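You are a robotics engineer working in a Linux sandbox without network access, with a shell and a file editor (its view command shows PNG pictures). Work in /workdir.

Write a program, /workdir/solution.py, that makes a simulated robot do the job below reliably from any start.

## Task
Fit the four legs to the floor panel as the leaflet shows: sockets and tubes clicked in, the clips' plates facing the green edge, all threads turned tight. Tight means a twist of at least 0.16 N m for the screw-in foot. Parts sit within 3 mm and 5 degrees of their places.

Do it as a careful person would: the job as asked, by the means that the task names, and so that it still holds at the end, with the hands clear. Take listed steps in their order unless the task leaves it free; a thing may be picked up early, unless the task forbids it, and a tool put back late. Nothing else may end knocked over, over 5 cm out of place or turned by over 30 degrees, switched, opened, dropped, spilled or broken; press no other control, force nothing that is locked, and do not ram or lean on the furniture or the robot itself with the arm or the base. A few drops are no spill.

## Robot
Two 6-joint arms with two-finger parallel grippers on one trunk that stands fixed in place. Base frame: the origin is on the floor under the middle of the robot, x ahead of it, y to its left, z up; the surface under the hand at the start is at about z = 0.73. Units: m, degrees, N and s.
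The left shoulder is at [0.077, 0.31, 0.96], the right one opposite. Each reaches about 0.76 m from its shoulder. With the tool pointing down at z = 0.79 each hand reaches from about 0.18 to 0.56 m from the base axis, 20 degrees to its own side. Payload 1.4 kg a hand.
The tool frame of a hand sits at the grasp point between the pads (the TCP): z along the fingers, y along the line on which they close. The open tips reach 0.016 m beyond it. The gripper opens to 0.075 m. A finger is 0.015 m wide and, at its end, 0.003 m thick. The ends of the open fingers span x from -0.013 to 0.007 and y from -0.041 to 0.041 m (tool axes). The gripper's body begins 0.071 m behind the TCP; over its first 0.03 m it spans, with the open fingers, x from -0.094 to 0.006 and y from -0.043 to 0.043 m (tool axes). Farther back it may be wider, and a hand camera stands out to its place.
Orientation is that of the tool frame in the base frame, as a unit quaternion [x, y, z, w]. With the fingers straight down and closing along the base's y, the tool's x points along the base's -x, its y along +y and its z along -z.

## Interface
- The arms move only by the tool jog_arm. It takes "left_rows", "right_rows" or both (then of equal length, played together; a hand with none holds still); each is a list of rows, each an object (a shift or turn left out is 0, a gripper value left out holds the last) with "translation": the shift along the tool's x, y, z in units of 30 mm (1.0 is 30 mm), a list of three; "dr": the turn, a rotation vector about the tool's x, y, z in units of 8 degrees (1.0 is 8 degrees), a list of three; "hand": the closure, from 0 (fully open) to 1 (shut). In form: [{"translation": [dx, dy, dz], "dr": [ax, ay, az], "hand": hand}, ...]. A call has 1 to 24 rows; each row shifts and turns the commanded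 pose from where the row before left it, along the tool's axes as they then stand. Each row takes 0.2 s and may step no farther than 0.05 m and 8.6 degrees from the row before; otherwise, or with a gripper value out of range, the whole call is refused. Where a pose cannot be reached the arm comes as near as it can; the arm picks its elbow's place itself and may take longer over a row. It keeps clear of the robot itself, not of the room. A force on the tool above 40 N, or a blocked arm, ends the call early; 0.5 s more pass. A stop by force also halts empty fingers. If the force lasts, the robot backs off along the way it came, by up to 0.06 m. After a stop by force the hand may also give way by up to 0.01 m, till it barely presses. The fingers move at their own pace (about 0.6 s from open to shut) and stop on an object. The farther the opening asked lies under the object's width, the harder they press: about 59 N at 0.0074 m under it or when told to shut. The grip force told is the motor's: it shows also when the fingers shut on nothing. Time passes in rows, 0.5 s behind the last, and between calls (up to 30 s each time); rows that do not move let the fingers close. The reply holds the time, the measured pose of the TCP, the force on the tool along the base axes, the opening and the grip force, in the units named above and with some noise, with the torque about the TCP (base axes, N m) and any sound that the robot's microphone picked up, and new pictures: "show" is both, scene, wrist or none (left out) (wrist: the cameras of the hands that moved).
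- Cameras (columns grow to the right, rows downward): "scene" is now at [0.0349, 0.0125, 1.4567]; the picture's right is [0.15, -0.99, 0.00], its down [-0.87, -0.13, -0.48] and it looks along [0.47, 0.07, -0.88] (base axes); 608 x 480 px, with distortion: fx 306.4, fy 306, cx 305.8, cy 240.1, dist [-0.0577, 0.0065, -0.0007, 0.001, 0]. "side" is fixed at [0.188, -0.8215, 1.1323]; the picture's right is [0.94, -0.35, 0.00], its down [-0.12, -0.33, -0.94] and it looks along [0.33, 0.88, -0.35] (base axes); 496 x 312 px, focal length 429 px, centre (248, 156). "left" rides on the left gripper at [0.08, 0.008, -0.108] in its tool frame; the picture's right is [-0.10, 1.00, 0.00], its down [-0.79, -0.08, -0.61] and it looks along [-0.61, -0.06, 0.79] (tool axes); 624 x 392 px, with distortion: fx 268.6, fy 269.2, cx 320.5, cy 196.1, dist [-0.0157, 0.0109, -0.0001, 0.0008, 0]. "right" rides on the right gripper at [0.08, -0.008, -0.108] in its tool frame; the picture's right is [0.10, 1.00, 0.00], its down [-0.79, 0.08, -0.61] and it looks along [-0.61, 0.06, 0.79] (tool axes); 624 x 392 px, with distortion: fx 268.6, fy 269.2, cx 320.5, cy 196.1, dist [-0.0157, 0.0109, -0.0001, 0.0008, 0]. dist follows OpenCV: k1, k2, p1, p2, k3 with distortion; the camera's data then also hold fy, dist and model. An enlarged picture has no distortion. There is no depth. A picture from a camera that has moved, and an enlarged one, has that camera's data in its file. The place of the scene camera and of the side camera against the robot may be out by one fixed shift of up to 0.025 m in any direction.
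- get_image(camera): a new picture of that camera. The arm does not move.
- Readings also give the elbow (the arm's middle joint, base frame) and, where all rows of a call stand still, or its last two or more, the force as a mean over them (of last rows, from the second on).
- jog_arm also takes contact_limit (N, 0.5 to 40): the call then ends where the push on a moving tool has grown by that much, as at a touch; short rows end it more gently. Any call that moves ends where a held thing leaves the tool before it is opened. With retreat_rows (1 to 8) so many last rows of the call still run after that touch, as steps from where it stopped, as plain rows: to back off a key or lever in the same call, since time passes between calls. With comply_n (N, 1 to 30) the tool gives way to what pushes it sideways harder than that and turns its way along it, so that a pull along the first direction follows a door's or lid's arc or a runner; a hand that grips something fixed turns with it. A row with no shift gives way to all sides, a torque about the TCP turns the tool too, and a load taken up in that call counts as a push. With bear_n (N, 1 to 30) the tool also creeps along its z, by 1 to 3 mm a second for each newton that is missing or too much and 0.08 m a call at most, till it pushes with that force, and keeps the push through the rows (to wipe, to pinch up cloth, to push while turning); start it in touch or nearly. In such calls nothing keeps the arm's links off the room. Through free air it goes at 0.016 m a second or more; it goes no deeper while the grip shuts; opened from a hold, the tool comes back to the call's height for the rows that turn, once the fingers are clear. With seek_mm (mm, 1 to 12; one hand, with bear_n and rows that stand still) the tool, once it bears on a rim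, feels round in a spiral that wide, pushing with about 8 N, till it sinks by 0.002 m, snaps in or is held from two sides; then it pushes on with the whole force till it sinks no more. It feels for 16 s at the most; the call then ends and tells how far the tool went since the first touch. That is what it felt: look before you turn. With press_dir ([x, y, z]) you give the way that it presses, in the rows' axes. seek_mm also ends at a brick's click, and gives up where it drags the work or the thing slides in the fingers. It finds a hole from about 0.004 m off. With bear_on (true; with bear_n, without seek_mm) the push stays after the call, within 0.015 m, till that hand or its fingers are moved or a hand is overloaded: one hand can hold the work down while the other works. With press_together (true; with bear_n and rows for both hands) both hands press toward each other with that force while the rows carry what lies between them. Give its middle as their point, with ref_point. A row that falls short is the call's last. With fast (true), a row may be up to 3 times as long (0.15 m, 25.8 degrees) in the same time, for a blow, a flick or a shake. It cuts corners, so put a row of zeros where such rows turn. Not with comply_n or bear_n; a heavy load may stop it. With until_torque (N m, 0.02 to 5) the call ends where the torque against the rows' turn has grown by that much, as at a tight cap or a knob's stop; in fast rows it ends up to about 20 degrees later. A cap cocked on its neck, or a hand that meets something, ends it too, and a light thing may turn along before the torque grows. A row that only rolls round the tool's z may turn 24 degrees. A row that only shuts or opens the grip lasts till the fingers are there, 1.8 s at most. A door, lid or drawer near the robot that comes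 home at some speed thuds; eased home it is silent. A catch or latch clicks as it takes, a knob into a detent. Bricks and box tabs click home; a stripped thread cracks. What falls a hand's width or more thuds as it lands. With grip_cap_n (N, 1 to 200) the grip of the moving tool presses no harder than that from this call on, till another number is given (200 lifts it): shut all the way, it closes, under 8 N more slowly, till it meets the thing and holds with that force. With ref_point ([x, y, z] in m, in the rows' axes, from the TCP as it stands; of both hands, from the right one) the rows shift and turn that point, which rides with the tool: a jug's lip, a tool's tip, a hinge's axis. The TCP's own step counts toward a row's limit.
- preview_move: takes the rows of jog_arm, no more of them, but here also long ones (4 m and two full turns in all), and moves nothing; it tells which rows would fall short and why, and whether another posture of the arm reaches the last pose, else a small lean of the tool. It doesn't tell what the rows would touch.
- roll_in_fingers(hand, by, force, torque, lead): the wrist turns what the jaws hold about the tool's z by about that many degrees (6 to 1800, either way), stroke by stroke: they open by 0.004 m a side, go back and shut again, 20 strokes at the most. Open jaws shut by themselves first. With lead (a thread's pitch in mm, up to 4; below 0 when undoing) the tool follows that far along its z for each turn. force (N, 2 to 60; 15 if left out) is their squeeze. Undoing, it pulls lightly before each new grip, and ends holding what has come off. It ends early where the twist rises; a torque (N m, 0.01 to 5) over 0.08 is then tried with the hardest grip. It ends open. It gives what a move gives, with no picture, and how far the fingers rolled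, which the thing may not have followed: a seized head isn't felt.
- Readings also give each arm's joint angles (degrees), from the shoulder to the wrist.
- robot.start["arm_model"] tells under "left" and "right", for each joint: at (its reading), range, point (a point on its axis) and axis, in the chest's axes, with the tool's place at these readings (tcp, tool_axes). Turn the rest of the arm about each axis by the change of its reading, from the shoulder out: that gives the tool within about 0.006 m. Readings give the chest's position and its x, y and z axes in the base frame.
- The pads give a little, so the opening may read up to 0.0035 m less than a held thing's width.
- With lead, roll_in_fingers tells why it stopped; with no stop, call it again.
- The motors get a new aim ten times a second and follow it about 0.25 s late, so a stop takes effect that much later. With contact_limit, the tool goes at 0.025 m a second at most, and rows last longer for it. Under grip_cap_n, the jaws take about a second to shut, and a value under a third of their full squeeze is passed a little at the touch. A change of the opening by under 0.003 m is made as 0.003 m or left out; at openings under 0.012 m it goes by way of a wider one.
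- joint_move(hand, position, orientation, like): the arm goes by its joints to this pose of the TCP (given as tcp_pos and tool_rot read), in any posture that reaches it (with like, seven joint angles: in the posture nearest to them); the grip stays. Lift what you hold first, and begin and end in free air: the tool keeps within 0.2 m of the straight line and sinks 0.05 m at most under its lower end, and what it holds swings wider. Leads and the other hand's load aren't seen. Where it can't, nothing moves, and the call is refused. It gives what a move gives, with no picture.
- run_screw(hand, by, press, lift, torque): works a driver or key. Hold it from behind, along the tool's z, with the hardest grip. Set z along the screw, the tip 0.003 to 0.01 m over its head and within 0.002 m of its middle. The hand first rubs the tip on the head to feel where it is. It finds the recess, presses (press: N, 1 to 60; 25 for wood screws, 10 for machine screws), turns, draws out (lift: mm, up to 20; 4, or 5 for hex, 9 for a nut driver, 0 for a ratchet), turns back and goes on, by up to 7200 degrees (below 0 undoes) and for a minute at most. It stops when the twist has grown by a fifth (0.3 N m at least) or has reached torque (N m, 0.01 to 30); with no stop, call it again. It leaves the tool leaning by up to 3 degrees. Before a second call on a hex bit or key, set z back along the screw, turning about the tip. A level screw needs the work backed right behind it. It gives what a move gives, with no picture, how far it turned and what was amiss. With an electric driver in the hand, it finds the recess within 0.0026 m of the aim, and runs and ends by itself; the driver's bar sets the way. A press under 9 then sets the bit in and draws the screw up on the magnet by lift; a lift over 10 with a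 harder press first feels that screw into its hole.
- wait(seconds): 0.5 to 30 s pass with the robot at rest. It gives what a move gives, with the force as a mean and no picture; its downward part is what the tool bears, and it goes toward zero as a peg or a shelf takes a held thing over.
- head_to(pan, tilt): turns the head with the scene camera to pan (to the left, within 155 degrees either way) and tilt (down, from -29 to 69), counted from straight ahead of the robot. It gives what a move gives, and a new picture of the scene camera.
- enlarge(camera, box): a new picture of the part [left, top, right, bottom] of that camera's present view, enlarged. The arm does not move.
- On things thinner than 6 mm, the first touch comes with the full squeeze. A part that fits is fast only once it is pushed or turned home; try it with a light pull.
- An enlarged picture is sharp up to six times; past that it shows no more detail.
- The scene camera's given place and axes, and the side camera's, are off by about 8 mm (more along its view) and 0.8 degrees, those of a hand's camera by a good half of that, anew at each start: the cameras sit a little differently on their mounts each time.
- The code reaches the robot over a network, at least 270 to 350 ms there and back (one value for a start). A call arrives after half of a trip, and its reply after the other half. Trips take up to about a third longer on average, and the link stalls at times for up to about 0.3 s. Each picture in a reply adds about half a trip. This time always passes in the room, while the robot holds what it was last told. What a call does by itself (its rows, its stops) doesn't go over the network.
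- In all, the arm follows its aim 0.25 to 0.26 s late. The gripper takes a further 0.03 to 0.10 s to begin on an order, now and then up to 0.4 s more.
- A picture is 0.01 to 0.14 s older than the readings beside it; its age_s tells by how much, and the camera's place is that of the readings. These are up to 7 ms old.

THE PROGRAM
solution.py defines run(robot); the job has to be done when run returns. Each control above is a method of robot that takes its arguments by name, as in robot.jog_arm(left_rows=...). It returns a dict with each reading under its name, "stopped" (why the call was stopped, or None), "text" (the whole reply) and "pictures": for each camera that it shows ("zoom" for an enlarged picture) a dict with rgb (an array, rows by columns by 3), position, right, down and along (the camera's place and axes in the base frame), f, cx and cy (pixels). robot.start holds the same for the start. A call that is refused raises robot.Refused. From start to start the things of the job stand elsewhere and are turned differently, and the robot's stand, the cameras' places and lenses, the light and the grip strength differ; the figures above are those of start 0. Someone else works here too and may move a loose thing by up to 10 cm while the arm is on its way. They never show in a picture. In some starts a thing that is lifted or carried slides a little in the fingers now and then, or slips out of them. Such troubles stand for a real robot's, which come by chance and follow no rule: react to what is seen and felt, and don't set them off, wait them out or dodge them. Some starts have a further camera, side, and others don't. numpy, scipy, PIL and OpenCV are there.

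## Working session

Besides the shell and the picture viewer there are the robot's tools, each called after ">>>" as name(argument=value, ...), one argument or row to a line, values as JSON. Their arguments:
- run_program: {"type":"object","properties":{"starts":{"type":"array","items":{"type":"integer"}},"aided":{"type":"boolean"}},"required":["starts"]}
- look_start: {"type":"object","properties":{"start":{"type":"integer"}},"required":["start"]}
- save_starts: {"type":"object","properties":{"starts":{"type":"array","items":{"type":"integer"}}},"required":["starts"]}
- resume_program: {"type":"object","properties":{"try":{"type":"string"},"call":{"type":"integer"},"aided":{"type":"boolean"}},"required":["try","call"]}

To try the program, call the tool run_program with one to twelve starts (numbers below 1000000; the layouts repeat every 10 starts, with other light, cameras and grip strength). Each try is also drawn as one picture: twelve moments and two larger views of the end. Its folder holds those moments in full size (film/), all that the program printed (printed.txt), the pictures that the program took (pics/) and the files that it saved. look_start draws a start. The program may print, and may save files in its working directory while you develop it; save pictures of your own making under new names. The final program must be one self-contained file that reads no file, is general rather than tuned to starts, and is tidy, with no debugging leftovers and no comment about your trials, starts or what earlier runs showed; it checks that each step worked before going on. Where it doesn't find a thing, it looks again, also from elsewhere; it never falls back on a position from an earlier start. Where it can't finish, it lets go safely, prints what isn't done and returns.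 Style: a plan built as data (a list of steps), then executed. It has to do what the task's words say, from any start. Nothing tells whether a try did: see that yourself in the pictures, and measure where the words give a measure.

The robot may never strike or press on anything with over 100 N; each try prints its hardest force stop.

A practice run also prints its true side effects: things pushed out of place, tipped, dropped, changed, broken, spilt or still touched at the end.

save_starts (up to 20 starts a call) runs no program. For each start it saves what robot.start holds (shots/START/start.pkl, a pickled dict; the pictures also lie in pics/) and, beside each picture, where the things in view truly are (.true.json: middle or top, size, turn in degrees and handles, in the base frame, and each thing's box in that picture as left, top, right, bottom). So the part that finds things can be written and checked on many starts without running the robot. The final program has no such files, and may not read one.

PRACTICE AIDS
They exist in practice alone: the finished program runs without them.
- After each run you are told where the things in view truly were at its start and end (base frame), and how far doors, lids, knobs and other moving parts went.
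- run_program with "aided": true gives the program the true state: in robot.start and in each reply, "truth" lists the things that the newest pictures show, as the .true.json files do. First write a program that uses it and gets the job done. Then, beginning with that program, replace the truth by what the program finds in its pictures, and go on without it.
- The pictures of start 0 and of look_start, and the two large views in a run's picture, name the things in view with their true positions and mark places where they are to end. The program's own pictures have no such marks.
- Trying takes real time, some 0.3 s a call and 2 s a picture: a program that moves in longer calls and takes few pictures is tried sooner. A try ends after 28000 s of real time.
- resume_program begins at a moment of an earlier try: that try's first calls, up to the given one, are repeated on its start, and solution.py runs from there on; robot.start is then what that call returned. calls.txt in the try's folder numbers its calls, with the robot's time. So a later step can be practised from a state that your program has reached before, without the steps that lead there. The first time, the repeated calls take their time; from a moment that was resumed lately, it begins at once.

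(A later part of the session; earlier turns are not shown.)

```bash
cd /workdir; cat src/c_vision.py
```

```text
# --------------------------------------------------------------------------------------
# Seeing: fitting the kit's edges to pictures
# --------------------------------------------------------------------------------------

def stated_camera(picture):
    axes = np.stack([picture["right"], picture["down"], picture["along"]], 1)
    return pose(Rotation.from_matrix(axes).as_matrix(), picture["position"])


def spread(metres, degrees):
    """Covariance of a pose that is known to about so much."""
    return np.diag(np.concatenate([np.broadcast_to(metres, 3), np.broadcast_to(degrees, 3) * DEG]) ** 2)


def sample(image, pixels):
    flat = pixels.reshape(len(pixels), -1, 2).astype(np.float32)
    values = cv2.remap(image, flat, None, cv2.INTER_LINEAR, borderMode=cv2.BORDER_REPLICATE)
    return values.reshape(pixels.shape[:-1] + image.shape[2:])


class View:
    """A picture, the pose of its camera in the board's frame, and what is hidden in it."""

    def __init__(self, picture, camera):
        self.rgb = np.asarray(picture["rgb"], np.float32)
        self.size = np.array(self.rgb.shape[1::-1])
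        self.focal = np.array([picture["f"], picture.get("fy", picture["f"])], float)
        self.centre = np.array([picture["cx"], picture["cy"]], float)
        self.dist = np.array(picture.get("dist", np.zeros(5)), float)
        self.camera = camera
        self.hidden = np.zeros(self.rgb.shape[:2], np.uint8)

    @property
    def eye(self):
        return self.camera[:3, 3]

    def project(self, points):
        local = (points - self.eye) @ self.camera[:3, :3]
        flat = np.clip(local[..., :2] / np.maximum(local[..., 2:], 5 * MM), -2.0, 2.0)
        if self.dist.any():
            k1, k2, p1, p2 = self.dist[:4]
            x, y = flat[..., 0], flat[..., 1]
            r2 = x * x + y * y
            gain = 1 + k1 * r2 + k2 * r2 * r2
            flat = np.stack([x * gain + 2 * p1 * x * y + p2 * (r2 + 2 * x * x),
                             y * gain + 2 * p2 * x * y + p1 * (r2 + 2 * y * y)], -1)
        return flat * self.focal + self.centre

    def ray(self, pixels):
        """The lines of sight through pixels, with the distortion left out."""
        flat = (pixels - self.centre) / self.focal
        return np.concatenate([flat, np.ones_like(flat[..., :1])], -1) @ self.camera[:3, :3].T

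    def on_level(self, pixel, z):
        ray = self.ray(pixel)
        return self.eye + ray * (z - self.eye[2]) / min(ray[2], -0.05)

    def copy(self, **changes):
        other = copy.copy(self)
        vars(other).update({"hidden": self.hidden.copy(), **changes})
        other.size = np.array(other.hidden.shape[::-1])
        return other

    def shrunk(self, scale):
        rgb, hidden = (cv2.resize(image, None, fx=scale, fy=scale, interpolation=cv2.INTER_AREA) for image in (self.rgb, self.hidden))
        return self.copy(rgb=rgb, hidden=hidden, focal=self.focal * scale, centre=(self.centre + 0.5) * scale - 0.5)

    def cropped(self, corner, size):
        """An empty square of this view, to paint on."""
        return self.copy(hidden=np.zeros((size, size), np.uint8), centre=self.centre - corner)

    def shows(self, pixels, border=3):
        within = np.all((pixels > border) & (pixels < self.size - 1 - border), -1)
        index = np.clip(pixels + 0.5, 0, self.size - 1).astype(int)
        return within & (self.hidden[index[..., 1], index[..., 0]] == 0)

    def paint(self, mask, pieces, margin=0):
        for piece in pieces:
            hull = cv2.convexHull(np.round(self.project(piece) * 4).astype(np.int32))
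            cv2.fillConvexPoly(mask, hull, 1, shift=2)
            if margin:
                cv2.polylines(mask, [hull], True, 1, 2 * margin, shift=2)
        return mask

    def hide(self, pieces, margin=3):
        self.paint(self.hidden, pieces, margin)

    def warmth(self, blur=1.0):
        soft = cv2.GaussianBlur(self.rgb, (0, 0), blur)
        return np.log((soft[..., 0] + 6) / (soft[..., 2] + 6))


def find_edges(view, shape, points, tangents, kinds, reach):
    """Looks across each model edge for an edge in the picture, within reach (pixels, one for each point).

    Returns the pixels, their normals, the offsets at which edges lie, and the edges' contrast.
    """
    pixels = view.project(points)
    along = unit(view.project(points + 1e-4 * tangents) - pixels)
    normals = along[:, ::-1] * [-1, 1]
    stride = max(0.5, reach.max() / 14)
    offsets = np.arange(-int(reach.max() / stride) - 5, int(reach.max() / stride) + 6) * stride
    line = pixels[:, None] + offsets[:, None] * normals[:, None]
    profile = sum(sample(view.rgb, line + s * max(1, stride) * along[:, None]) for s in (-1, 0, 1)) / 3
    sigma = max(1.0 / stride, 1.0)
    light = profile.mean(2)
    level = light.mean(1, keepdims=True) + 15
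    rise = ndimage.gaussian_filter1d(light, sigma, order=1) * sigma * 2.5 / level
    tint = ndimage.gaussian_filter1d(profile[..., 0] - profile[..., 2], sigma, order=1) * sigma * 2.5 / level
    either = np.hypot(rise, tint)
    outline = np.hypot(np.maximum(rise, 0), tint) if shape.dark else either
    wood = -ndimage.gaussian_filter1d(profile[..., 0], sigma, order=1) * sigma * 2.5 / level
    stripe = (ndimage.gaussian_filter1d(light, sigma) - ndimage.gaussian_filter1d(light, 2.5 * sigma)) * 2.5 / level
    strength = np.choose(kinds[:, None], [outline, either, stripe, wood])
    before, middle, after = strength[:, :-2], strength[:, 1:-1], strength[:, 2:]
    closeness = (offsets[1:-1] / reach[:, None]) ** 2
    peaks = np.where((middle > before) & (middle >= after) & (closeness <= 1), middle * np.exp(-0.7 * closeness), 0)
    rows, best = np.arange(len(points)), peaks.argmax(1)
    a, b, c = before[rows, best], middle[rows, best], after[rows, best]
    found = offsets[best + 1] + stride * np.clip(0.5 * (a - c) / np.minimum(a - 2 * b + c, -1e-9), -0.5, 0.5)
    return pixels, normals, found, np.where(peaks[rows, best] > 0, b, 0)


class Edges:
    """A shape's edges at pose T, measured against a view. The reach is in metres at the edge, or in pixels."""

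    def __init__(self, view, shape, T, reach, in_pixels=False):
        points, tangents, kinds = shape.edges(apply(inverse(T), view.eye))
        points, tangents = apply(T, points), tangents @ T[:3, :3].T
        shown = view.shows(view.project(points))
        points, tangents, self.kinds = points[shown], tangents[shown], kinds[shown]
        self.points, self.slope, self.error, self.hit = points, points, np.zeros(0), np.zeros(0, bool)
        if len(points):
            pixel = np.maximum((points - view.eye) @ view.camera[:3, 2], 0.02) / view.focal[0]
            window = np.full(len(points), float(reach)) if in_pixels else np.maximum(reach / pixel, 2.0)
            pixels, normals, found, contrast = find_edges(view, shape, points, tangents, self.kinds, window)
            slope = np.stack([np.sum((view.project(points + 1e-5 * e) - pixels) * normals, 1) for e in np.eye(3)], 1) / 1e-5
            noise = np.maximum(window / 5, 0.35) * np.where(self.kinds == CREASE, 1.6, 1.0)
            good = contrast > 0.07
            self.points, self.slope, self.error = points[good], (slope / noise[:, None])[good], (found / noise)[good]
            self.hit = good & (abs(found) < np.maximum(1.0, 0 if in_pixels else 0.7 * MM / pixel))

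    def rows(self, pivot):
        """How each error changes with a shift of the pivot and a turn about it."""
        return np.concatenate([self.slope, np.cross(self.points - pivot, self.slope)], 1)

    def share(self, *kinds):
        """The share of the edge points of these kinds that lie on an edge in the picture."""
        chosen = np.isin(self.kinds, kinds)
        return self.hit[chosen].sum() / (chosen.sum() + 2)

    @property
    def support(self):
        return self.share(OUTLINE, CREASE, STRIPE, WOOD_EDGE)


@dataclass
class Fit:
    pose: np.ndarray
    covariance: np.ndarray                          # of a shift of the pivot and a turn about it
    edges: Edges


def turned_about(T, pivot, step):
    R = rot(step[3:])
    return pose(R, pivot + step[:3] - R @ pivot) @ T


def mismatch(A, B, pivot):
    """The shift of the pivot and the turn about it that carry pose A to pose B."""
    D = B @ inverse(A)
    return np.concatenate([(D[..., :3, :3] @ pivot[..., None])[..., 0] + D[..., :3, 3] - pivot, rotvec(D[..., :3, :3])], -1)


def robust_step(rows, error, covariance, drift):
    """The step that best removes the errors, heeding few of the large ones, and its covariance."""
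    prior, step = np.linalg.inv(covariance), np.zeros(len(drift))
    for softness in (3.0, 2.0, 1.5, 1.0, 1.0):
        weight = 0.25 / (1 + ((error - rows @ step) / softness) ** 2)
        information = (rows.T * weight) @ rows + prior
        step = np.linalg.solve(information, (rows.T * weight) @ error - prior @ drift)
    return step, np.linalg.inv(information)


def fit(shape, view, T, covariance, reaches, pivot=None, in_pixels=False, expected=None):
    """Moves a shape from pose T till its edges lie on those in the view, narrowing the search through the reaches.

    The covariance tells how far the shape may be from the expected pose (T, if none is given).
    """
    expected = T if expected is None else expected
    anchor = shape.middle if pivot is None else apply(inverse(expected), pivot)
    for reach in reaches:
        edges, centre = Edges(view, shape, T, reach, in_pixels), apply(T, anchor)
        step, doubt = robust_step(edges.rows(centre), edges.error, covariance, mismatch(expected, T, apply(expected, anchor)))
        T = turned_about(T, centre, step)
    if shape.round:
        T = pose(swing(expected[:3, 2], T[:3, 2]) @ expected[:3, :3], T[:3, 3])
    return Fit(T, doubt, edges)


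CLOSE_REACHES = np.array([4, 2.5, 1.5, 1, 0.7]) * MM


def fit_widely(shape, view, T, covariance, pivot, steps):
    """Fits a part seen from close by; where that is poor, also from each of the steps away from pose T."""
    found = fit(shape, view, T, covariance, CLOSE_REACHES, pivot)
    if found.edges.support > 0.7:
        return found
    starts = [turned_about(T, pivot, np.array(step)) for step in steps]
    starts.sort(key=lambda start: -fit(shape, view, start, covariance, CLOSE_REACHES[:2], pivot).edges.support)
    others = [fit(shape, view, start, 2 * covariance, np.append(4 * MM, CLOSE_REACHES), pivot) for start in starts[:4]]
    best = max(others, key=lambda other: other.edges.support)
    return best if best.edges.support > found.edges.support + 0.08 else found


def locate_camera(view, panel, pivot, covariance, play, reaches, landmarks=()):
    """Corrects the view's camera from the woodwork's edges, and the pose of the panel, which lies loose.

    Play is how far the panel may have slid. Landmarks are (view, shape, pose on the panel) of things fitted to it.
    Returns the panel's pose, the camera's covariance, and the edges of the board and of the panel.
    """
    prior = np.diag(np.concatenate([np.zeros(6), [play ** 2, play ** 2, (play / 0.2) ** 2]]))
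    prior[:6, :6] = covariance
    drift = np.zeros(9)
    for reach in reaches:
        groups = [Edges(view, FIXTURE_EDGES, np.eye(4), reach, True), Edges(view, PANEL_EDGES, panel, reach, True)]
        for own_view, shape, T in landmarks:
            own_view.camera = view.camera
            groups.append(Edges(own_view, shape, panel @ T, reach, True))
        rows = [np.column_stack([g.rows(pivot), g.rows(panel[:3, 3])[:, [0, 1, 5]] * (g is not groups[0])]) for g in groups]
        step, doubt = robust_step(np.concatenate(rows), np.concatenate([g.error for g in groups]), prior, drift)
        drift += step
        view.camera = inverse(turned_about(np.eye(4), pivot, step[:6])) @ view.camera
        panel = turned_about(panel, panel[:3, 3], np.array([*step[6:8], 0, 0, 0, step[8]]))
    return panel, doubt[:6, :6], groups[0], groups[1]


def search_board(view):
    """The board's pose in the frame of the view's camera pose, from the pattern of blue and wood."""
    cell = 5 * MM
    xs, ys = np.arange(0.05, 1.0, cell), np.arange(-0.9, 0.9, cell)
    grid = np.stack(np.broadcast_arrays(xs[:, None], ys, BOARD_TOP), -1)
    flat = sample(view.warmth(), view.project(grid))
    local = np.stack(np.broadcast_arrays(np.arange(-0.2, 0.22, cell)[:, None], np.arange(-0.49, 0.49, cell), 0.0), -1)
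    best = (-1.0, None)
    for yaw in np.arange(-24, 25, 2) * DEG:
        pattern = (ground(local @ rot(EZ * yaw)) != BOARD_TOP).astype(np.float32)
        _, score, _, (column, row) = cv2.minMaxLoc(cv2.matchTemplate(flat, pattern, cv2.TM_CCOEFF_NORMED))
        if score > best[0]:
            best = (score, pose(rot(EZ * yaw), np.array([xs[row], ys[column], 0]) - local[0, 0]))
    return best[1] if best[0] > 0.4 else None


def shown_ground(view, panel, border):
    """Points on and round the board that the view shows, and which of them are on the blue."""
    points = corners(np.arange(-0.185, 0.21, 0.011), np.arange(-0.48, 0.49, 0.011), [0])
    points[:, 2] = ground(points, panel)
    points = points[view.shows(view.project(points), border)]
    return points, points[:, 2] == BOARD_TOP


def search_camera(view, panel, pivot, metres, degrees):
    """Turns and shifts the view's camera about the pivot till the pattern of blue and wood is met."""
    points, blue = shown_ground(view, panel, 25)
    if min(blue.sum(), (~blue).sum()) < 20:
        return
    wanted = unit(blue.mean() - blue)
    random = np.random.default_rng(0)
    best, width = np.zeros(6), np.array([metres] * 3 + [degrees * DEG] * 3)
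    for blur in (10, 7, 5, 3, 2):
        warmth = view.warmth(blur)
        steps = best + np.concatenate([np.zeros((1, 6)), random.normal(size=(150, 6))]) * width
        moved = (points - pivot) @ np.swapaxes(rot(steps[:, 3:]), 1, 2) + (pivot + steps[:, None, :3])
        seen = sample(warmth, view.project(moved))
        score = unit(seen - seen.mean(1, keepdims=True)) @ wanted
        best, width = steps[np.argsort(-score)[:5]].mean(0), width * 0.6
    view.camera = inverse(turned_about(np.eye(4), pivot, best)) @ view.camera


def search_panel(view):
    """The panel's rough pose: where its edges have wood within and none without."""
    tries = corners(np.arange(-0.11, 0.111, 0.006), np.arange(-0.11, 0.111, 0.006), np.arange(-30, 31, 3) * DEG)
    rim = corners((-0.115, 0.135), np.linspace(-0.13, 0.13, 9), [PANEL_TOP])
    sides = corners(np.linspace(-0.1, 0.12, 8), (-0.15, 0.15), [PANEL_TOP])
    outward = np.concatenate([np.sign(rim) * EX, np.sign(sides) * EY]) * 0.009
    poses, warmth = pose(rot(tries[:, 2:] * EZ), tries * [1, 1, 0]), view.warmth(4)
    within, without = (sample(warmth, view.project(apply(poses, np.concatenate([rim, sides]) + way * outward))) for way in (-1, 1))
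    return poses[(within - without).sum(1).argmax()]


# --------------------------------------------------------------------------------------
# Finding the loose parts
# --------------------------------------------------------------------------------------

def tilted(*tilts):
    """Axes of a round part for each (tilt from upright in degrees, number of directions)."""
    return [tool_axes(k * 2 * np.pi / count, np.pi - tilt * DEG) for tilt, count in tilts for k in range(count)]


def spun(tip, count):
    return [rot(EZ * k * 2 * np.pi / count) @ rot(tip * DEG) for k in range(count)]


RESTING = {                                         # the ways in which a part lies on a flat top
    "socket": tilted((0, 1), (26, 16), (109, 18), (180, 1)),
    "tube": tilted((0, 1), (90, 40), (180, 1)),
    "foot": tilted((0, 1), (63, 18), (180, 1)),
    "clip": spun(EX * 0, 30) + spun(EY * -90, 16) + spun(EX * 90, 16),
}
LEANING = {                                         # and further ones against something
    "socket": tilted((13, 8), (45, 14), (80, 14)),
    "tube": tilted((20, 8), (45, 12), (78, 30), (102, 30)),
    "foot": tilted((18, 8), (35, 12), (50, 14), (90, 14), (160, 8)),
    "clip": spun(EY * 90, 12),
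}


def stitched(overview, pictures, focal=1400.0):
    """One view made of enlarged pictures, each as bright as its part of the overview."""
    tiles = [View(picture, overview.camera) for picture in pictures]
    spans = np.array([(-tile.centre / tile.focal, (tile.size - tile.centre) / tile.focal) for tile in tiles])
    centre, size = -spans.min((0, 1)) * focal, np.ceil(np.ptp(spans, axis=(0, 1)) * focal).astype(int).tolist()
    view = View({"rgb": np.zeros((size[1], size[0], 3)), "f": focal, "cx": centre[0], "cy": centre[1]}, overview.camera)
    view.hidden[:] = 1
    for tile in tiles:
        rays = tile.ray(corners(*(np.linspace(0.1, 0.9, 20) * n for n in tile.size), [0])[:, :2]) + tile.eye
        gain = np.median((sample(overview.rgb, overview.project(rays)[None]) + 5) / (sample(tile.rgb, tile.project(rays)[None]) + 5))
        scale = focal / tile.focal
        onto = np.column_stack([np.diag(scale), centre - scale * tile.centre])
        cv2.warpAffine(tile.rgb * np.float32(gain), onto, size, view.rgb, cv2.INTER_LINEAR, cv2.BORDER_TRANSPARENT)
        cv2.warpAffine(tile.hidden, onto, size, view.hidden, cv2.INTER_NEAREST, cv2.BORDER_TRANSPARENT)
    return view


def rested(shape, T, eye, panel):
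    """Pose T, slid along the line of sight till the part rests on the woodwork."""
    middle = apply(T, shape.middle)
    slides = (np.arange(TABLE_TOP + 0.005, PANEL_TOP + 0.075, 0.7 * MM) - middle[2])[:, None] * (eye - middle) / (eye - middle)[2]
    points = apply(T, shape.points) + slides[:, None]
    clear = (points[..., 2] - ground(points, panel, 2 * MM, holes=True)).min(1) > -0.4 * MM
    return shift(*slides[clear.argmax()]) @ T


@dataclass
class Guess:
    kind: str
    pose: np.ndarray
    resting: bool
    cover: float = 1.3
    score: float = 0.0


def grain_of(view):
    """How the picture's edges run at each pixel: a vector at twice their angle, of length 1 for a clear edge."""
    light = np.log(cv2.GaussianBlur(view.rgb.mean(2), (0, 0), 0.9) + 15)
    dx, dy = (cv2.Sobel(light, cv2.CV_32F, *order, scale=1 / 8) for order in ((1, 0), (0, 1)))
    grain = np.dstack([dy * dy - dx * dx, -2 * dx * dy]) / (dx * dx + dy * dy + 0.025 ** 2)[..., None]
    return cv2.GaussianBlur(grain, (0, 0), 0.8)


class Finder:
    """Finds parts in a view by their colour, which is neither the board's blue nor wood, and by their outline."""
    CELL = 1.6 * MM

    def __init__(self, view, panel):
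        self.view, self.panel, self.grain = view, panel, grain_of(view)
        self.small = small = view.shrunk(min(1.0, norm(view.eye - view.on_level(view.size / 2, BOARD_TOP)) / view.focal[0] / self.CELL))
        points, blue = shown_ground(small, panel, 2)
        warmth, light = small.warmth(0.6), small.rgb.mean(2)
        cold, warm, bright = (np.median(sample(image, small.project(points[chosen])[None])) if chosen.any() else np.nan
                              for image, chosen in ((warmth, blue), (warmth, ~blue), (light, blue)))
        self.light = light / bright
        tone = (warmth - cold) / (warm - cold)
        coloured = np.clip(np.minimum((tone - 0.11) / 0.06, (0.72 - tone) / 0.1), -1, 1)
        dark = np.clip((0.30 - self.light) / 0.08, -1, 1)
        self.zone = self._mask([corners((TABLE[0] + 0.003, 0.232), (TABLE[2] + 0.004, TABLE[3] - 0.004), [TABLE_TOP])])
        plain = self.zone & ~self._mask([apply(panel, mark) for mark in PANEL_MARKS], 1)
        self.likeness = np.where(plain, np.maximum(coloured, np.where(tone < 1.0, dark, -1)), np.maximum(dark, 0))
        for T, blocks, holes in ((np.eye(4), RACKS, RACK_HOLES), (panel, [PANEL], PANEL_HOLES)):
            bores = self._mask([apply(T, circle(r + 2 * MM, z) + [x, y, 0]) for x, y, z, r in holes])
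            for block in blocks:
                x0, x1, y0, y1, z = block + np.array([3, -3, 3, -3, 0]) * MM
                top = self._mask([apply(T, corners((x0, x1), (y0, y1), [z]))]) & plain & ~bores & (small.hidden == 0)
                if top.sum() > 100:
                    shade, tint = (image[top] / np.percentile(image[top], 65) for image in (light, tone))
                    self.likeness[top] = np.maximum(self.likeness[top], np.clip(np.maximum(0.58 - shade, 0.78 - tint) / 0.07, -1, 1))
        self.likeness = np.nan_to_num(self.likeness * (small.hidden == 0)).astype(np.float32)
        self.tried = np.zeros_like(self.zone)

    def _mask(self, pieces, margin=0):
        return self.small.paint(np.zeros_like(self.small.hidden), pieces, margin) > 0

    def score(self, shape, found):
        """How well a fit explains the picture: about 1 for a part in full view."""
        inside = self._mask([apply(found.pose, piece) for piece in shape.pieces])
        filled = self.likeness[inside].sum() / (abs(self.likeness[inside]).sum() + 0.15 * inside.sum() + 1)
        shade = np.percentile(self.light[inside], 75) if inside.any() else 0
        wrong_shade = np.clip((shade - 1.0) / 0.3 if shape.dark else (1.0 - shade) / 0.3, 0, 1)
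        return 0.45 * found.edges.share(OUTLINE) + 0.3 * found.edges.share(CREASE, STRIPE) + 0.3 * filled - 0.3 * wrong_shade

    def claim(self, shape, T):
        """Takes a part that is accounted for out of the search."""
        pieces = [apply(T, piece) for piece in shape.pieces]
        self.likeness[self._mask(pieces)] = 0
        self.tried |= self._mask(pieces, 1)
        self.view.hide(pieces, 1)

    def _cover(self, kind, seed):
        """For each way of lying, the pose whose silhouette best covers the patch round the seed, and how well."""
        shape, small = SHAPES[kind], self.small
        place = small.on_level(seed, BOARD_TOP + 0.02)
        half = int(shape.radius * 1.25 * small.focal[0] / ((place - small.eye) @ small.camera[:3, 2])) + 3
        window = cv2.getRectSubPix(self.likeness, (4 * half + 1,) * 2, tuple(map(float, seed)))
        stamp_view = small.cropped(seed - half, 2 * half + 1)
        for number, axes in enumerate(RESTING[kind] + LEANING[kind]):
            T = pose(axes, place - axes @ shape.middle)
            stamp = stamp_view.paint(np.zeros_like(stamp_view.hidden), [apply(T, piece) for piece in shape.pieces])
            ring = cv2.dilate(stamp, np.ones((5, 5), np.uint8)) - stamp
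            match = cv2.matchTemplate(window, np.float32(stamp / stamp.sum() - 0.6 * ring / ring.sum()), cv2.TM_CCORR)
            _, best, _, at = cv2.minMaxLoc(match, stamp[::-1, ::-1].copy())
            T = pose(axes, small.on_level(seed + at - half, place[2]) - axes @ shape.middle)
            yield Guess(kind, T, number < len(RESTING[kind]), best)

    def _align(self, guess):
        """Slides a guess to where the picture's edges run most like its own."""
        shape, view = SHAPES[guess.kind], self.view
        points, tangents, _ = shape.edges(apply(inverse(guess.pose), view.eye))
        pixels, ahead = (view.project(apply(guess.pose, p)) for p in (points, points + 1e-4 * tangents))
        direction = 2 * np.arctan2(*(ahead - pixels).T[::-1])
        offsets = corners(range(-8, 9), range(-8, 9), [0])[:, :2] * max(1, view.focal[0] / self.small.focal[0] / 2.7)
        grain = sample(self.grain, pixels + offsets[:, None])
        response = (grain[..., 0] @ np.cos(direction) + grain[..., 1] @ np.sin(direction)) / (len(points) + 10)
        middle = apply(guess.pose, shape.middle)
        guess.pose = shift(*view.on_level(view.project(middle) + offsets[response.argmax()], middle[2]) - middle) @ guess.pose
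        guess.score = guess.cover + 1.5 * response.max()
        return guess

    def refine(self, guess, reaches=(2, 1.5)):
        shape, T = SHAPES[guess.kind], guess.pose
        tilt = 1.0 if guess.resting else 6.0
        for lateral, stage in ((0.003, reaches), (0.002, (1.2, 1.0))):
            found = fit(shape, self.view, rested(shape, T, self.view.eye, self.panel),
                        spread([lateral, lateral, 0.0007], [tilt, tilt, 10]), np.array(stage) * MM)
            T = found.pose
        return Guess(guess.kind, T, guess.resting, guess.cover,
                     self.score(shape, found) + 0.15 * (guess.cover - 1.3) + 0.04 * guess.resting)

    def seated(self, kind, seat):
        """How well, and just where, a part of this kind shows at its seat on a leg."""
        shape = MOUNTED[kind]
        starts = {"clip": [seat @ pose(R) for R in spun(EX * 0, 24)],
                  "foot": [shift(0, 0, -down * MM) @ seat for down in (0, 3, 6, 9)]}.get(kind, [seat])
        fits = [fit(shape, self.view, T, spread([0.7 * MM, 0.7 * MM, 1.5 * MM], [1, 1, 6]), np.array([3, 2, 1.2, 1]) * MM) for T in starts]
        return max((Guess(kind, found.pose, True, score=self.score(shape, found)) for found in fits), key=lambda g: g.score)

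    def _explain(self, seed):
        """The part that best explains the patch round the seed."""
        guesses = sorted((g for kind in SHAPES for g in self._cover(kind, seed)), key=lambda g: -g.cover)
        guesses = [g for i, g in enumerate(guesses) if g.cover > max(0.55, guesses[0].cover - 0.4) and (i < 30 or g.resting)]
        guesses = sorted(map(self._align, guesses[:70]), key=lambda g: -g.score)
        guesses = [g for g in guesses[:7] if g.score > guesses[0].score - 0.25]
        best = max(map(self.refine, guesses), key=lambda g: g.score, default=None)
        if best is None:
            return None
        freed = [self.refine(Guess(best.kind, best.pose, False, best.cover), reaches) for reaches in ((2, 1.5), (4, 3, 2))]
        best = max(best, *freed, key=lambda g: g.score)
        if best.kind == "tube":
            best = max(best, self.refine(Guess("tube", best.pose @ END_FOR_END, best.resting, best.cover)), key=lambda g: g.score)
        return best

    def search(self, hints=()):
        """Returns a guess for each part that shows and has not been claimed. The hints are tried first."""
        parts = []
        for hint in hints:
            found = max((self.refine(hint, reaches) for reaches in ((2, 1.5), (5, 3, 2))), key=lambda g: g.score)
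            if found.score > 0.7:
                parts.append(found)
                self.claim(SHAPES[found.kind], found.pose)
        for _ in range(40):
            depth = cv2.distanceTransform(np.uint8((self.likeness > 0.3) & self.zone & ~self.tried), cv2.DIST_L2, 3)
            _, thickness, _, seed = cv2.minMaxLoc(depth)
            if thickness < 3.2:
                break
            best = self._explain(np.array(seed))
            if best and best.score > 0.55 and apply(best.pose, SHAPES[best.kind].middle)[0] > TABLE[0] + 0.005:
                parts.append(best)
                self.claim(SHAPES[best.kind], best.pose)
            self.tried |= cv2.circle(np.zeros_like(self.small.hidden), seed, int(1.5 * thickness) + 4, 1, -1) > 0
        return parts
```

```bash
cd /workdir; cat dev.py exp/dbg.py exp/common.py mk.sh lg.sh; ls -la runs/022_start17 runs/022_start16 | head -40; grep -h "short by" runs/*/log.txt | cut -c1-400 | head
```

```text
import pickle, glob, json, numpy as np, cv2, sys
np.set_printoptions(precision=4,suppress=True,linewidth=200)
def load(run,pics=True):
    if not run.startswith('runs/'): run='runs/'+run
    f=open(run+'/log.pkl','rb'); out=[]
    while True:
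        try: n,name,k,r=pickle.load(f)
        except Exception: break
        if pics:
            for p in r['pictures'].values(): p['rgb']=cv2.imdecode(p['rgb'],1)
        out.append((n,name,k,r))
    return out
def dec(p):
    return dict(p,rgb=cv2.imdecode(p['rgb'],1)) if p['rgb'].ndim<3 else p
def save(name,rgb): cv2.imwrite('v/'+name+'.png',np.ascontiguousarray(rgb[...,::-1]) if rgb.ndim==3 else rgb)
def grid(ims,cols,w=None):
    ims=[np.dstack([i]*3) if i.ndim==2 else i for i in ims]
    if w: ims=[cv2.resize(i,(w,int(i.shape[0]*w/i.shape[1])),interpolation=cv2.INTER_AREA if i.shape[1]>w else cv2.INTER_CUBIC) for i in ims]
    h=max(i.shape[0] for i in ims); w=max(i.shape[1] for i in ims)
    W=np.zeros((h*((len(ims)+cols-1)//cols),w*cols,3),np.uint8)
    for j,i in enumerate(ims): W[(j//cols)*h:(j//cols)*h+i.shape[0],(j%cols)*w:(j%cols)*w+i.shape[1]]=i
    return W
PANELS={0:(.476,.11),1:(.476,-.04),2:(.526,.06),3:(.476,.11),4:(.426,.06),5:(.426,.01),6:(.476,.11),7:(.476,-.09),8:(.476,.01),9:(.426,.11)}
def truth(s):
    th={}
    for f in glob.glob(f'/workdir/shots/{s%20}/pics/*.true.json'):
        for t in json.load(open(f))['things']: th[(t['name'],tuple(t['centre']))]=t
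    return [t for k,t in sorted(th.items())]
def src(*names):
    g=sys._getframe(1).f_globals
    for f in sorted(glob.glob('/workdir/src/*.py')):
        if not names or f.split('/')[-1][0] in names: exec(compile(open(f).read(),f,'exec'),g)
def draw(view,shape,T,im=None,col=None):
    g=sys._getframe(1).f_globals
    if im is None: im=(255*np.minimum(view.rgb/255.,1)**.6).astype(np.uint8)
    P,t,K=shape.edges(g['apply'](g['inverse'](T),view.eye)); uv=view.project(g['apply'](T,P)); ok=view.shows(uv)
    for (u,v),k in zip(uv[ok],K[ok]): cv2.circle(im,(int(u*8),int(v*8)),6,col or [(255,0,0),(0,255,0),(255,255,0),(255,0,255)][k],-1,cv2.LINE_AA,3)
    return im
def scene_views(run):
    g=sys._getframe(1).f_globals; View=g['View']
    L=load(run,False); S=[dec(r['pictures']['scene']) for n,nm,k,r in L if nm=='head_to'][-1]
    v=View(S,g['stated_camera'](S)); O=g['search_board'](v); v.camera=g['inverse'](O)@v.camera
    g['locate_camera']([v],np.array([0,0,.75]),g['spread'](.02,2),(5,3,2))
    Z=[View(dec(r['pictures']['zoom']),v.camera) for n,nm,k,r in L if nm=='enlarge' and k['camera']=='scene']
    r=g['locate_camera'](Z,np.array([0,0,.75]),g['spread'](.005,.5),(6,3,2)); v.camera=Z[0].camera
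    return v,Z,O,r,g['stated_camera'](S)
RUNS={0:'004_start0',1:'004_start1',2:'004_start2',**{s:f'005_start{s}' for s in range(3,10)}}
PANELS={0:(.476,.11),1:(.476,-.04),2:(.526,.06),3:(.476,.11),4:(.426,.06),5:(.426,.01),6:(.476,.11),7:(.476,-.09),8:(.476,.01),9:(.426,.11)}
ORIGIN=np.array([PANELS[START%10][0]-.001,PANELS[START%10][1],0])
KINDS={'leg socket':'socket','leg tube':'tube','plinth clip':'clip','screw-in foot':'foot'}
G=globals(); REC=None; LOG=None; LAST={}; RESUME=None; STOP_AFTER=None; MOST_TROUBLES=99; CELL=None
def six(d): return '(%s|%s)'%(' '.join('%.1f'%x for x in d[:3]*1e3),' '.join('%.1f'%x for x in d[3:]/DEG))
def mm(p): return '('+' '.join('%.1f'%(x*1e3) for x in p)+')'
def dg(p): return '('+' '.join('%.1f'%(x/DEG) for x in p)+')'
def log(*a): print('%4d %4.0f'%(REC.n,REC.t),*a,file=LOG,flush=True)
def overlay(view,shape,T,im=None):
    if im is None:
        im=(255*np.minimum(view.rgb/255.,1)**.6).astype(np.uint8); im[view.hidden>0]=im[view.hidden>0]*[1,.8,1]
    P,t,K=shape.edges(apply(inverse(T),view.eye)); uv=view.project(apply(T,P)); ok=view.shows(uv)
    for (u,v),k in zip(uv[ok],K[ok]): cv2.circle(im,(int(u*8),int(v*8)),6,[(255,0,0),(0,255,0),(255,255,0),(255,0,255)][k],-1,cv2.LINE_AA,3)
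    return im
def dump(name,im): os.makedirs('dbg',exist_ok=True); cv2.imwrite('dbg/%04d_%s.jpg'%(REC.n,name),im[...,::-1],[cv2.IMWRITE_JPEG_QUALITY,88])
def vs_truth(kind,T):
    t=[t for t in REC.truth or [] if KINDS.get(t['name'])==kind]
    if not t: return ''
    m=apply(T,SHAPES[kind].middle); t=min(t,key=lambda t:norm(np.array(t['centre'])-ORIGIN-m))
    return 'ERR%s tilt %.1f/%s'%(mm(m-t['centre']+ORIGIN),angle(T[:3,2],EZ)/DEG,t.get('tilt'))+(' yaw %.1f/%s'%(np.arctan2(T[1,0],T[0,0])/DEG,t['yaw']+90) if kind=='clip' else '')
def hook(owner,name):
    def deco(f):
        old=G[name] if owner is None else getattr(owner,name)
        def new(*a,**k): return f(old,*a,**k)
        G.__setitem__(name,new) if owner is None else setattr(owner,name,new)
    return deco
@hook(None,'fit')
def _(old,shape,view,*a,**k):
    r=old(shape,view,*a,**k); LAST.setdefault('fits',[]).append((view,r)); LAST['fits']=LAST['fits'][-60:]; return r
@hook(None,'locate_camera')
def _(old,view,*a,**k):
    r=old(view,*a,**k); LAST['loc']=(view,r); LAST['nloc']=LAST.get('nloc',0)+1; return r
@hook(Cell,'fix')
def _(old,c,arm,leg=None):
    LAST['nloc']=0; c.wrist_view(arm); before=arm.model.camera(arm.q); ok=old(c,arm,leg); v,(panel,cov,e1,e2)=LAST['loc']
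    log('    fix',arm.side[0],'OK' if ok else 'FAILED','x%d'%LAST['nloc'],'%.2f/%d %.2f/%d'%(e1.support,len(e1.hit),e2.support,len(e2.hit)),'surprise',six(mismatch(before,v.camera,arm.tool[:3,3])),'sd',mm(np.sqrt(np.diag(cov)[:3])),'panel',mm(panel[:2,3]),'%.1f'%(np.arctan2(panel[1,0],panel[0,0])/DEG))
    if not ok or LAST['nloc']>1: dump('fix',overlay(v,PANEL_EDGES,panel,overlay(v,FIXTURE_EDGES,np.eye(4))))
    return ok
@hook(Cell,'fix_mount')
def _(old,c,arm):
    ok=old(c,arm); log('    mount',ok,'%.2f'%max(r.edges.support for v,r in LAST['fits'][-3:]),six(arm.model.x[12:])); return ok
def shares(e): return 'sup %.2f/%d o%.2f c%.2f'%(e.support,len(e.hit),e.share(OUTLINE),e.share(CREASE,STRIPE))
@hook(Cell,'sight')
def _(old,c,arm,part):
    LAST['fits']=[]; local=arm.model.local; before=part.pose; ok=old(c,arm,part)
    if not LAST['fits']: log('    sight COVERED'); return ok
    v,r=next(((v,r) for v,r in LAST['fits'] if r.pose is part.pose),LAST['fits'][0])
    log('    sight',part.kind,ok,'x%d'%len(LAST['fits']),shares(r.edges),'slide %.1f'%(1e3*norm((arm.model.local@inverse(local))[:3,3])),'moved',six(mismatch(before,part.pose,part.middle)),vs_truth(part.kind,part.pose))
    REC.note('sight',kind=part.kind,before=before,pose=part.pose,camera=v.camera,hidden=np.packbits(v.hidden))
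    dump('sight',overlay(v,part.shape,r.pose if part.pose is before else part.pose)); return ok
@hook(Cell,'look_in_hand')
def _(old,c,arm):
    LAST['fits']=[]; before=arm.grip; part=arm.held
    try: return old(c,arm)
    finally:
        if LAST['fits']:
            v,r=next(((v,r) for v,r in LAST['fits'] if r.pose is arm.grip),LAST['fits'][0])
            log('    hand',part.kind,'x%d'%len(LAST['fits']),shares(r.edges),'moved',six(mismatch(before,arm.grip,PAD)),'sd',six(np.sqrt(np.diag(r.covariance))),'w',arm.width,vs_truth(part.kind,arm.tool@arm.grip))
            REC.note('hand',kind=part.kind,before=before,pose=arm.grip,camera=v.camera,hidden=np.packbits(v.hidden)); dump('hand',overlay(v,part.shape,r.pose))
@hook(Arm,'settle')
def _(old,arm,*a,**k):
    n=REC.n; e=old(arm,*a,**k)
    if 'above' in k or e>2*MM: log('    settle %.1f in %d'%(e*1e3,REC.n-n),'q3 %.0f'%(arm.q[2]/DEG))
    return e
@hook(Arm,'bear')
def _(old,arm,T,point,force):
    old(arm,T,point,force); log('    bear %.0f'%force,'off',mm(apply(arm.tool,point)-apply(T,point)),'turn %.1f'%(norm(between(T,arm.tool)[3:])/DEG),'F',arm.reply[arm.side+'_wrist_force'],arm.reply.get('heard',''))
@hook(Arm,'push')
def _(old,arm,point,forces):
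    old(arm,point,forces)
    if arm.reply.get('heard'): log('    push %.0f'%max(forces),arm.reply.get('heard',''))
    LAST['push']=max(LAST.get('push',0),max(forces))
@hook(None,'press_home')
def _(old,arm):
    LAST['push']=0
    try: old(arm)
    finally: log('  pressed',arm.held.kind,'to %.0f'%LAST['push'],'clicked',arm.clicked,'firmest %.0f'%firmest_push(arm.side,arm.q))
@hook(Arm,'grasp')
def _(old,arm,opening,force=200):
    off=between(arm.wanted,arm.tool); old(arm,opening,force)
    if opening==0 and force==200: log('    shut w',arm.width,'off',six(off))
@hook(Arm,'send')
def _(old,arm,*a,**k):
    old(arm,*a,**k)
    if arm.reply.get('heard') and 'snap' not in str(arm.reply['heard']): log('    HEARD',arm.reply['heard'])
@hook(Arm,'twist')
def _(old,arm):
    t=old(arm); LAST['screw'].append('%d:%d'%(arm.held.turned/DEG,t*100)); return t
@hook(None,'screw_in')
def _(old,*a,**k):
    LAST['screw']=[]
    try: old(*a,**k)
    finally: log('  twists',' '.join(LAST.pop('screw')))
@hook(None,'plan_strokes')
def _(old,*a):
    r=old(*a); log('  strokes',r[0].side,'lean %d'%round(r[1].lean/DEG),'%d'%round((r[2]-r[3])/DEG)); return r
@hook(None,'take')
def _(old,c,arm,part,grasp):
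    log('  take',part.kind,mm(part.middle),'t%d'%round(angle(part.pose[:3,2],EZ)/DEG),arm.side,'h%d lean %d'%(round(apply(grasp.tool,PAD)[2]*1e3),round(grasp.lean/DEG)))
    ok=old(c,arm,part,grasp)
    if not ok: log('  REPLAN')
    return ok
@hook(None,'carry_out')
def _(old,c,m,leg):
    log('  move cost %.0f'%m.cost,'to leg' if m.place is None else 'to '+mm(m.place[:3,3])+' t%d'%round(angle(m.place[:3,2],EZ)/DEG)); return old(c,m,leg)
@hook(Cell,'head_view')
def _(old,c,pan,tilt):
    try: v=old(c,pan,tilt); LAST['head']=v.copy(); return v
    finally:
        v,(panel,cov,e1,e2)=LAST['loc']; log('    head',pan,tilt,'%.2f/%d %.2f/%d'%(e1.support,len(e1.hit),e2.support,len(e2.hit)),'panel',mm(panel[:2,3]),'%.1f'%(np.arctan2(panel[1,0],panel[0,0])/DEG))
@hook(Finder,'seated')
def _(old,f,kind,seat):
    g=old(f,kind,seat); log('    seated',kind,mm(seat[:2,3]),'%.2f'%g.score,six(mismatch(seat,g.pose,seat[:3,3]))); return g
@hook(Finder,'search')
def _(old,f,*a):
    gs=old(f,*a); log('    found',' '.join('%s%.2f'%(g.kind[0],g.score) for g in gs)); return gs
@hook(Cell,'search')
def _(old,c,view,*a):
    v=view.copy(); old(c,view,*a); im=overlay(v,PANEL_EDGES,c.bench.panel)
    for p in c.bench.parts: im=overlay(v,p.shape,p.pose,im)
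    dump('search',cv2.resize(im,None,fx=min(1,1500/im.shape[1]),fy=min(1,1500/im.shape[1]),interpolation=cv2.INTER_AREA)); log('    missing',{k:c.bench.missing(k) for k in SEATS if c.bench.missing(k)})
@hook(None,'recover')
def _(old,c):
    e=sys.exc_info()[1]
    if e is not None: LAST['troubles']=LAST.get('troubles',0)+1; log('TROUBLE',repr(e),' < '.join(f.name for f in traceback.extract_tb(e.__traceback__)[::-1] if f.name not in('_','new')))
    old(c)
@hook(None,'clear_hand')
def _(old,c,arm):
    try: old(c,arm)
    except Exception as e: log('TROUBLE in clear_hand',repr(e)); raise
class Enough(BaseException): pass
def plain(c):
    parts=c.bench.parts
    return {'n':REC.n,'parts':[dict(vars(p)) for p in parts],'bench':dict(vars(c.bench),parts=None),'head':c.head_frame,'random':c.random,
      'arms':{s:(dict(vars(a),robot=None,model=None,picture=None,reply=dict(a.reply,pictures={}),held=parts.index(a.held) if a.held in parts else None),dict(vars(a.model))) for s,a in c.arms.items()}}
def restore(run,n):
    d=pickle.load(open('/workdir/runs/%s/ck/%d.pkl'%(run,n),'rb')); REC.n=n
    c=Cell.__new__(Cell); c.robot=REC; c.arms={}; parts=[Part(**p) for p in d['parts']]; c.head_frame=d['head']; c.random=d['random']
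    for s,(a,m) in d['arms'].items():
        A=Arm.__new__(Arm); A.adrift=99; A.__dict__.update(a); A.robot=REC; A.model=Calibration.__new__(Calibration); A.model.__dict__.update(m); A.held=None if a['held'] is None else parts[a['held']]; c.arms[s]=A
    c.bench=Bench.__new__(Bench); c.bench.__dict__.update(d['bench']); c.bench.parts=parts
    return c
@hook(None,'make_plan')
def _(old):
    plan=old()
    def wrapped(i,step,action):
        def f(c,*a,**k):
            if STOP_AFTER is not None and i>STOP_AFTER or LAST.get('troubles',0)>=MOST_TROUBLES: raise Enough()
            if c.bench and i: os.makedirs('ck',exist_ok=True); pickle.dump(plain(c),open('ck/%d.pkl'%REC.n,'wb'))
            log('STEP',i,step.text,'cpu %.0f'%time.process_time(),'rss %d'%(resource.getrusage(0).ru_maxrss/1e3)); action(c,*a,**k)
        return f
    for i,step in enumerate(plan): step.action=wrapped(i,step,step.action)
    if RESUME: plan[0].passed=True; plan[5].passed=CELL.bench.on_leg('tube',0) is not None
    return plan
_run=run
def run(robot):
    global REC,LOG,CELL,Cell
    REC=Rec(robot); LOG=open('log.txt','w')
    if RESUME:
        CELL=restore(*RESUME); Real=Cell; Cell=lambda robot:CELL
    try: _run(REC)
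    except Enough: pass
    except Exception: log('CRASH',traceback.format_exc()); raise
    finally:
        log('END cpu %.0f'%time.process_time()); print('calls',REC.n,'time %.0f'%REC.t,'cpu %.0f'%time.process_time())
import resource, pickle, time, os, sys, traceback, re
np.set_printoptions(precision=4,suppress=True,linewidth=200)
START=int(os.getcwd().split('start')[-1]) if 'start' in os.getcwd() else 0
class Rec:
    """dev recorder"""
    def __init__(s, robot):
        s._r=robot; s.Refused=robot.Refused; s.start=robot.start; s.f=open('log.pkl','wb'); s.n=0; s.t=0; s.truth=None; s.last=None; s.pics={}
        s._save('start',{},robot.start)
    def _save(s,name,k,r):
        r=dict(r); s.t=r.get('time',s.t); s.last=r
        if r.get('truth') and r.get('pictures'): s.truth=r['truth']
        if not r.get('stopped'): r.pop('text',None)
        r['pictures']={c:dict(p,rgb=cv2.imencode('.jpg',p['rgb'],[cv2.IMWRITE_JPEG_QUALITY,95])[1]) for c,p in r.get('pictures',{}).items()}
        pickle.dump((s.n,name,k,r),s.f); s.f.flush()
    def note(s,tag,**k):
        pickle.dump((s.n,'note',{'tag':tag},dict(k,pictures={})),s.f); s.f.flush()
    def __getattr__(s,name):
        def f(**k):
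            s.n+=1
            r=getattr(s._r,name)(**k); s._save(name,k,r); return r
        return f
#!/bin/bash
# mk.sh expfile... : build solution.py from src + dev helpers
cd /workdir; cat src/*.py exp/common.py exp/dbg.py "$@" > solution.py; python -m py_compile solution.py
#!/bin/bash
# lg.sh run [from to] : with a range, everything; else only the notable lines
f=/workdir/runs/$1/log.txt
if [ -n "$2" ]; then awk -v a=$2 -v b=$3 '$1>=a && $1<=b' $f | sed -E 's/ sd \([^)]*\)//; s/  +/ /g' | cut -c1-190
else python3 - $f <<'P'
import sys,re
for l in open(sys.argv[1]):
    keep=re.search('STEP|TROUBLE|FAILED|REPLAN|HEARD|take|False|CRASH|twists|strokes|END|missing {.+}|pressed|^[A-Z ] *[A-Za-z]',l) and 'missing {}' not in l
    m=re.search(r'ERR\(([^)]*)\)',l)
    if m and max(abs(float(x)) for x in m.group(1).split())>4: keep=True
    m=re.search(r'settle ([0-9.]+)',l)
    if m and float(m.group(1))>3: keep=True
    m=re.search(r'bear 4 off \(\S+ \S+ (\S+)\)',l)
    if m and float(m.group(1))>3.5: keep=True
    m=re.search(r'hand \w+ x(\d+) sup ([0-9.]+)',l)
    if m and (int(m.group(1))>1 or float(m.group(2))<.7): keep=True
    if keep:
        l=re.sub(r' sd \([^)]*\)','',l.rstrip()); l=re.sub(r'STEP (\d+) .* cpu',r'STEP \1 cpu',l); print(re.sub('  +',' ',l)[:230])
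P
fi
runs/022_start16:
total 19684
drwxr-xr-x  4 agent agent     4096 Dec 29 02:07 .
drwxr-xr-x 44 agent agent     4096 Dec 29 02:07 ..
-rw-r--r--  1 agent agent    18640 Jan  1  1970 calls.txt
drwxr-xr-x  2 agent agent     4096 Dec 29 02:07 ck
drwxr-xr-x  2 agent agent     4096 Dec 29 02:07 dbg
-rw-r--r--  1 agent agent  1502676 Jan  1  1970 film.png
-rw-r--r--  1 agent agent 18443041 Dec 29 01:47 log.pkl
-rw-r--r--  1 agent agent    29158 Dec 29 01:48 log.txt
-rw-r--r--  1 agent agent      181 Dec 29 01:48 printed.txt
-rw-r--r--  1 agent agent   131394 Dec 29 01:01 solution.py

runs/022_start17:
total 20600
drwxr-xr-x  4 agent agent     4096 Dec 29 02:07 .
drwxr-xr-x 44 agent agent     4096 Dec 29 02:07 ..
-rw-r--r--  1 agent agent    20293 Jan  1  1970 calls.txt
drwxr-xr-x  2 agent agent     4096 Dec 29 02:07 ck
drwxr-xr-x  2 agent agent     4096 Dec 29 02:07 dbg
-rw-r--r--  1 agent agent  1437489 Jan  1  1970 film.png
-rw-r--r--  1 agent agent 19441059 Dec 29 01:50 log.pkl
-rw-r--r--  1 agent agent    33669 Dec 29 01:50 log.txt
-rw-r--r--  1 agent agent      497 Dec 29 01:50 printed.txt
-rw-r--r--  1 agent agent   131394 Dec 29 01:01 solution.py
 554 1078 TROUBLE Trouble("the right arm stopped: row 1 (row 1: the arm can't take that pose from this posture; short by 0.0 m and 4.0 degrees)") send < grasp < screw_in < f < execute
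 416  825 TROUBLE Trouble("the left arm stopped: row 3 (row 3: the arm would meet the robot's body; short by 0.009 m and 2.0 degrees)") send < push < press_home < click_in < f < execute
```

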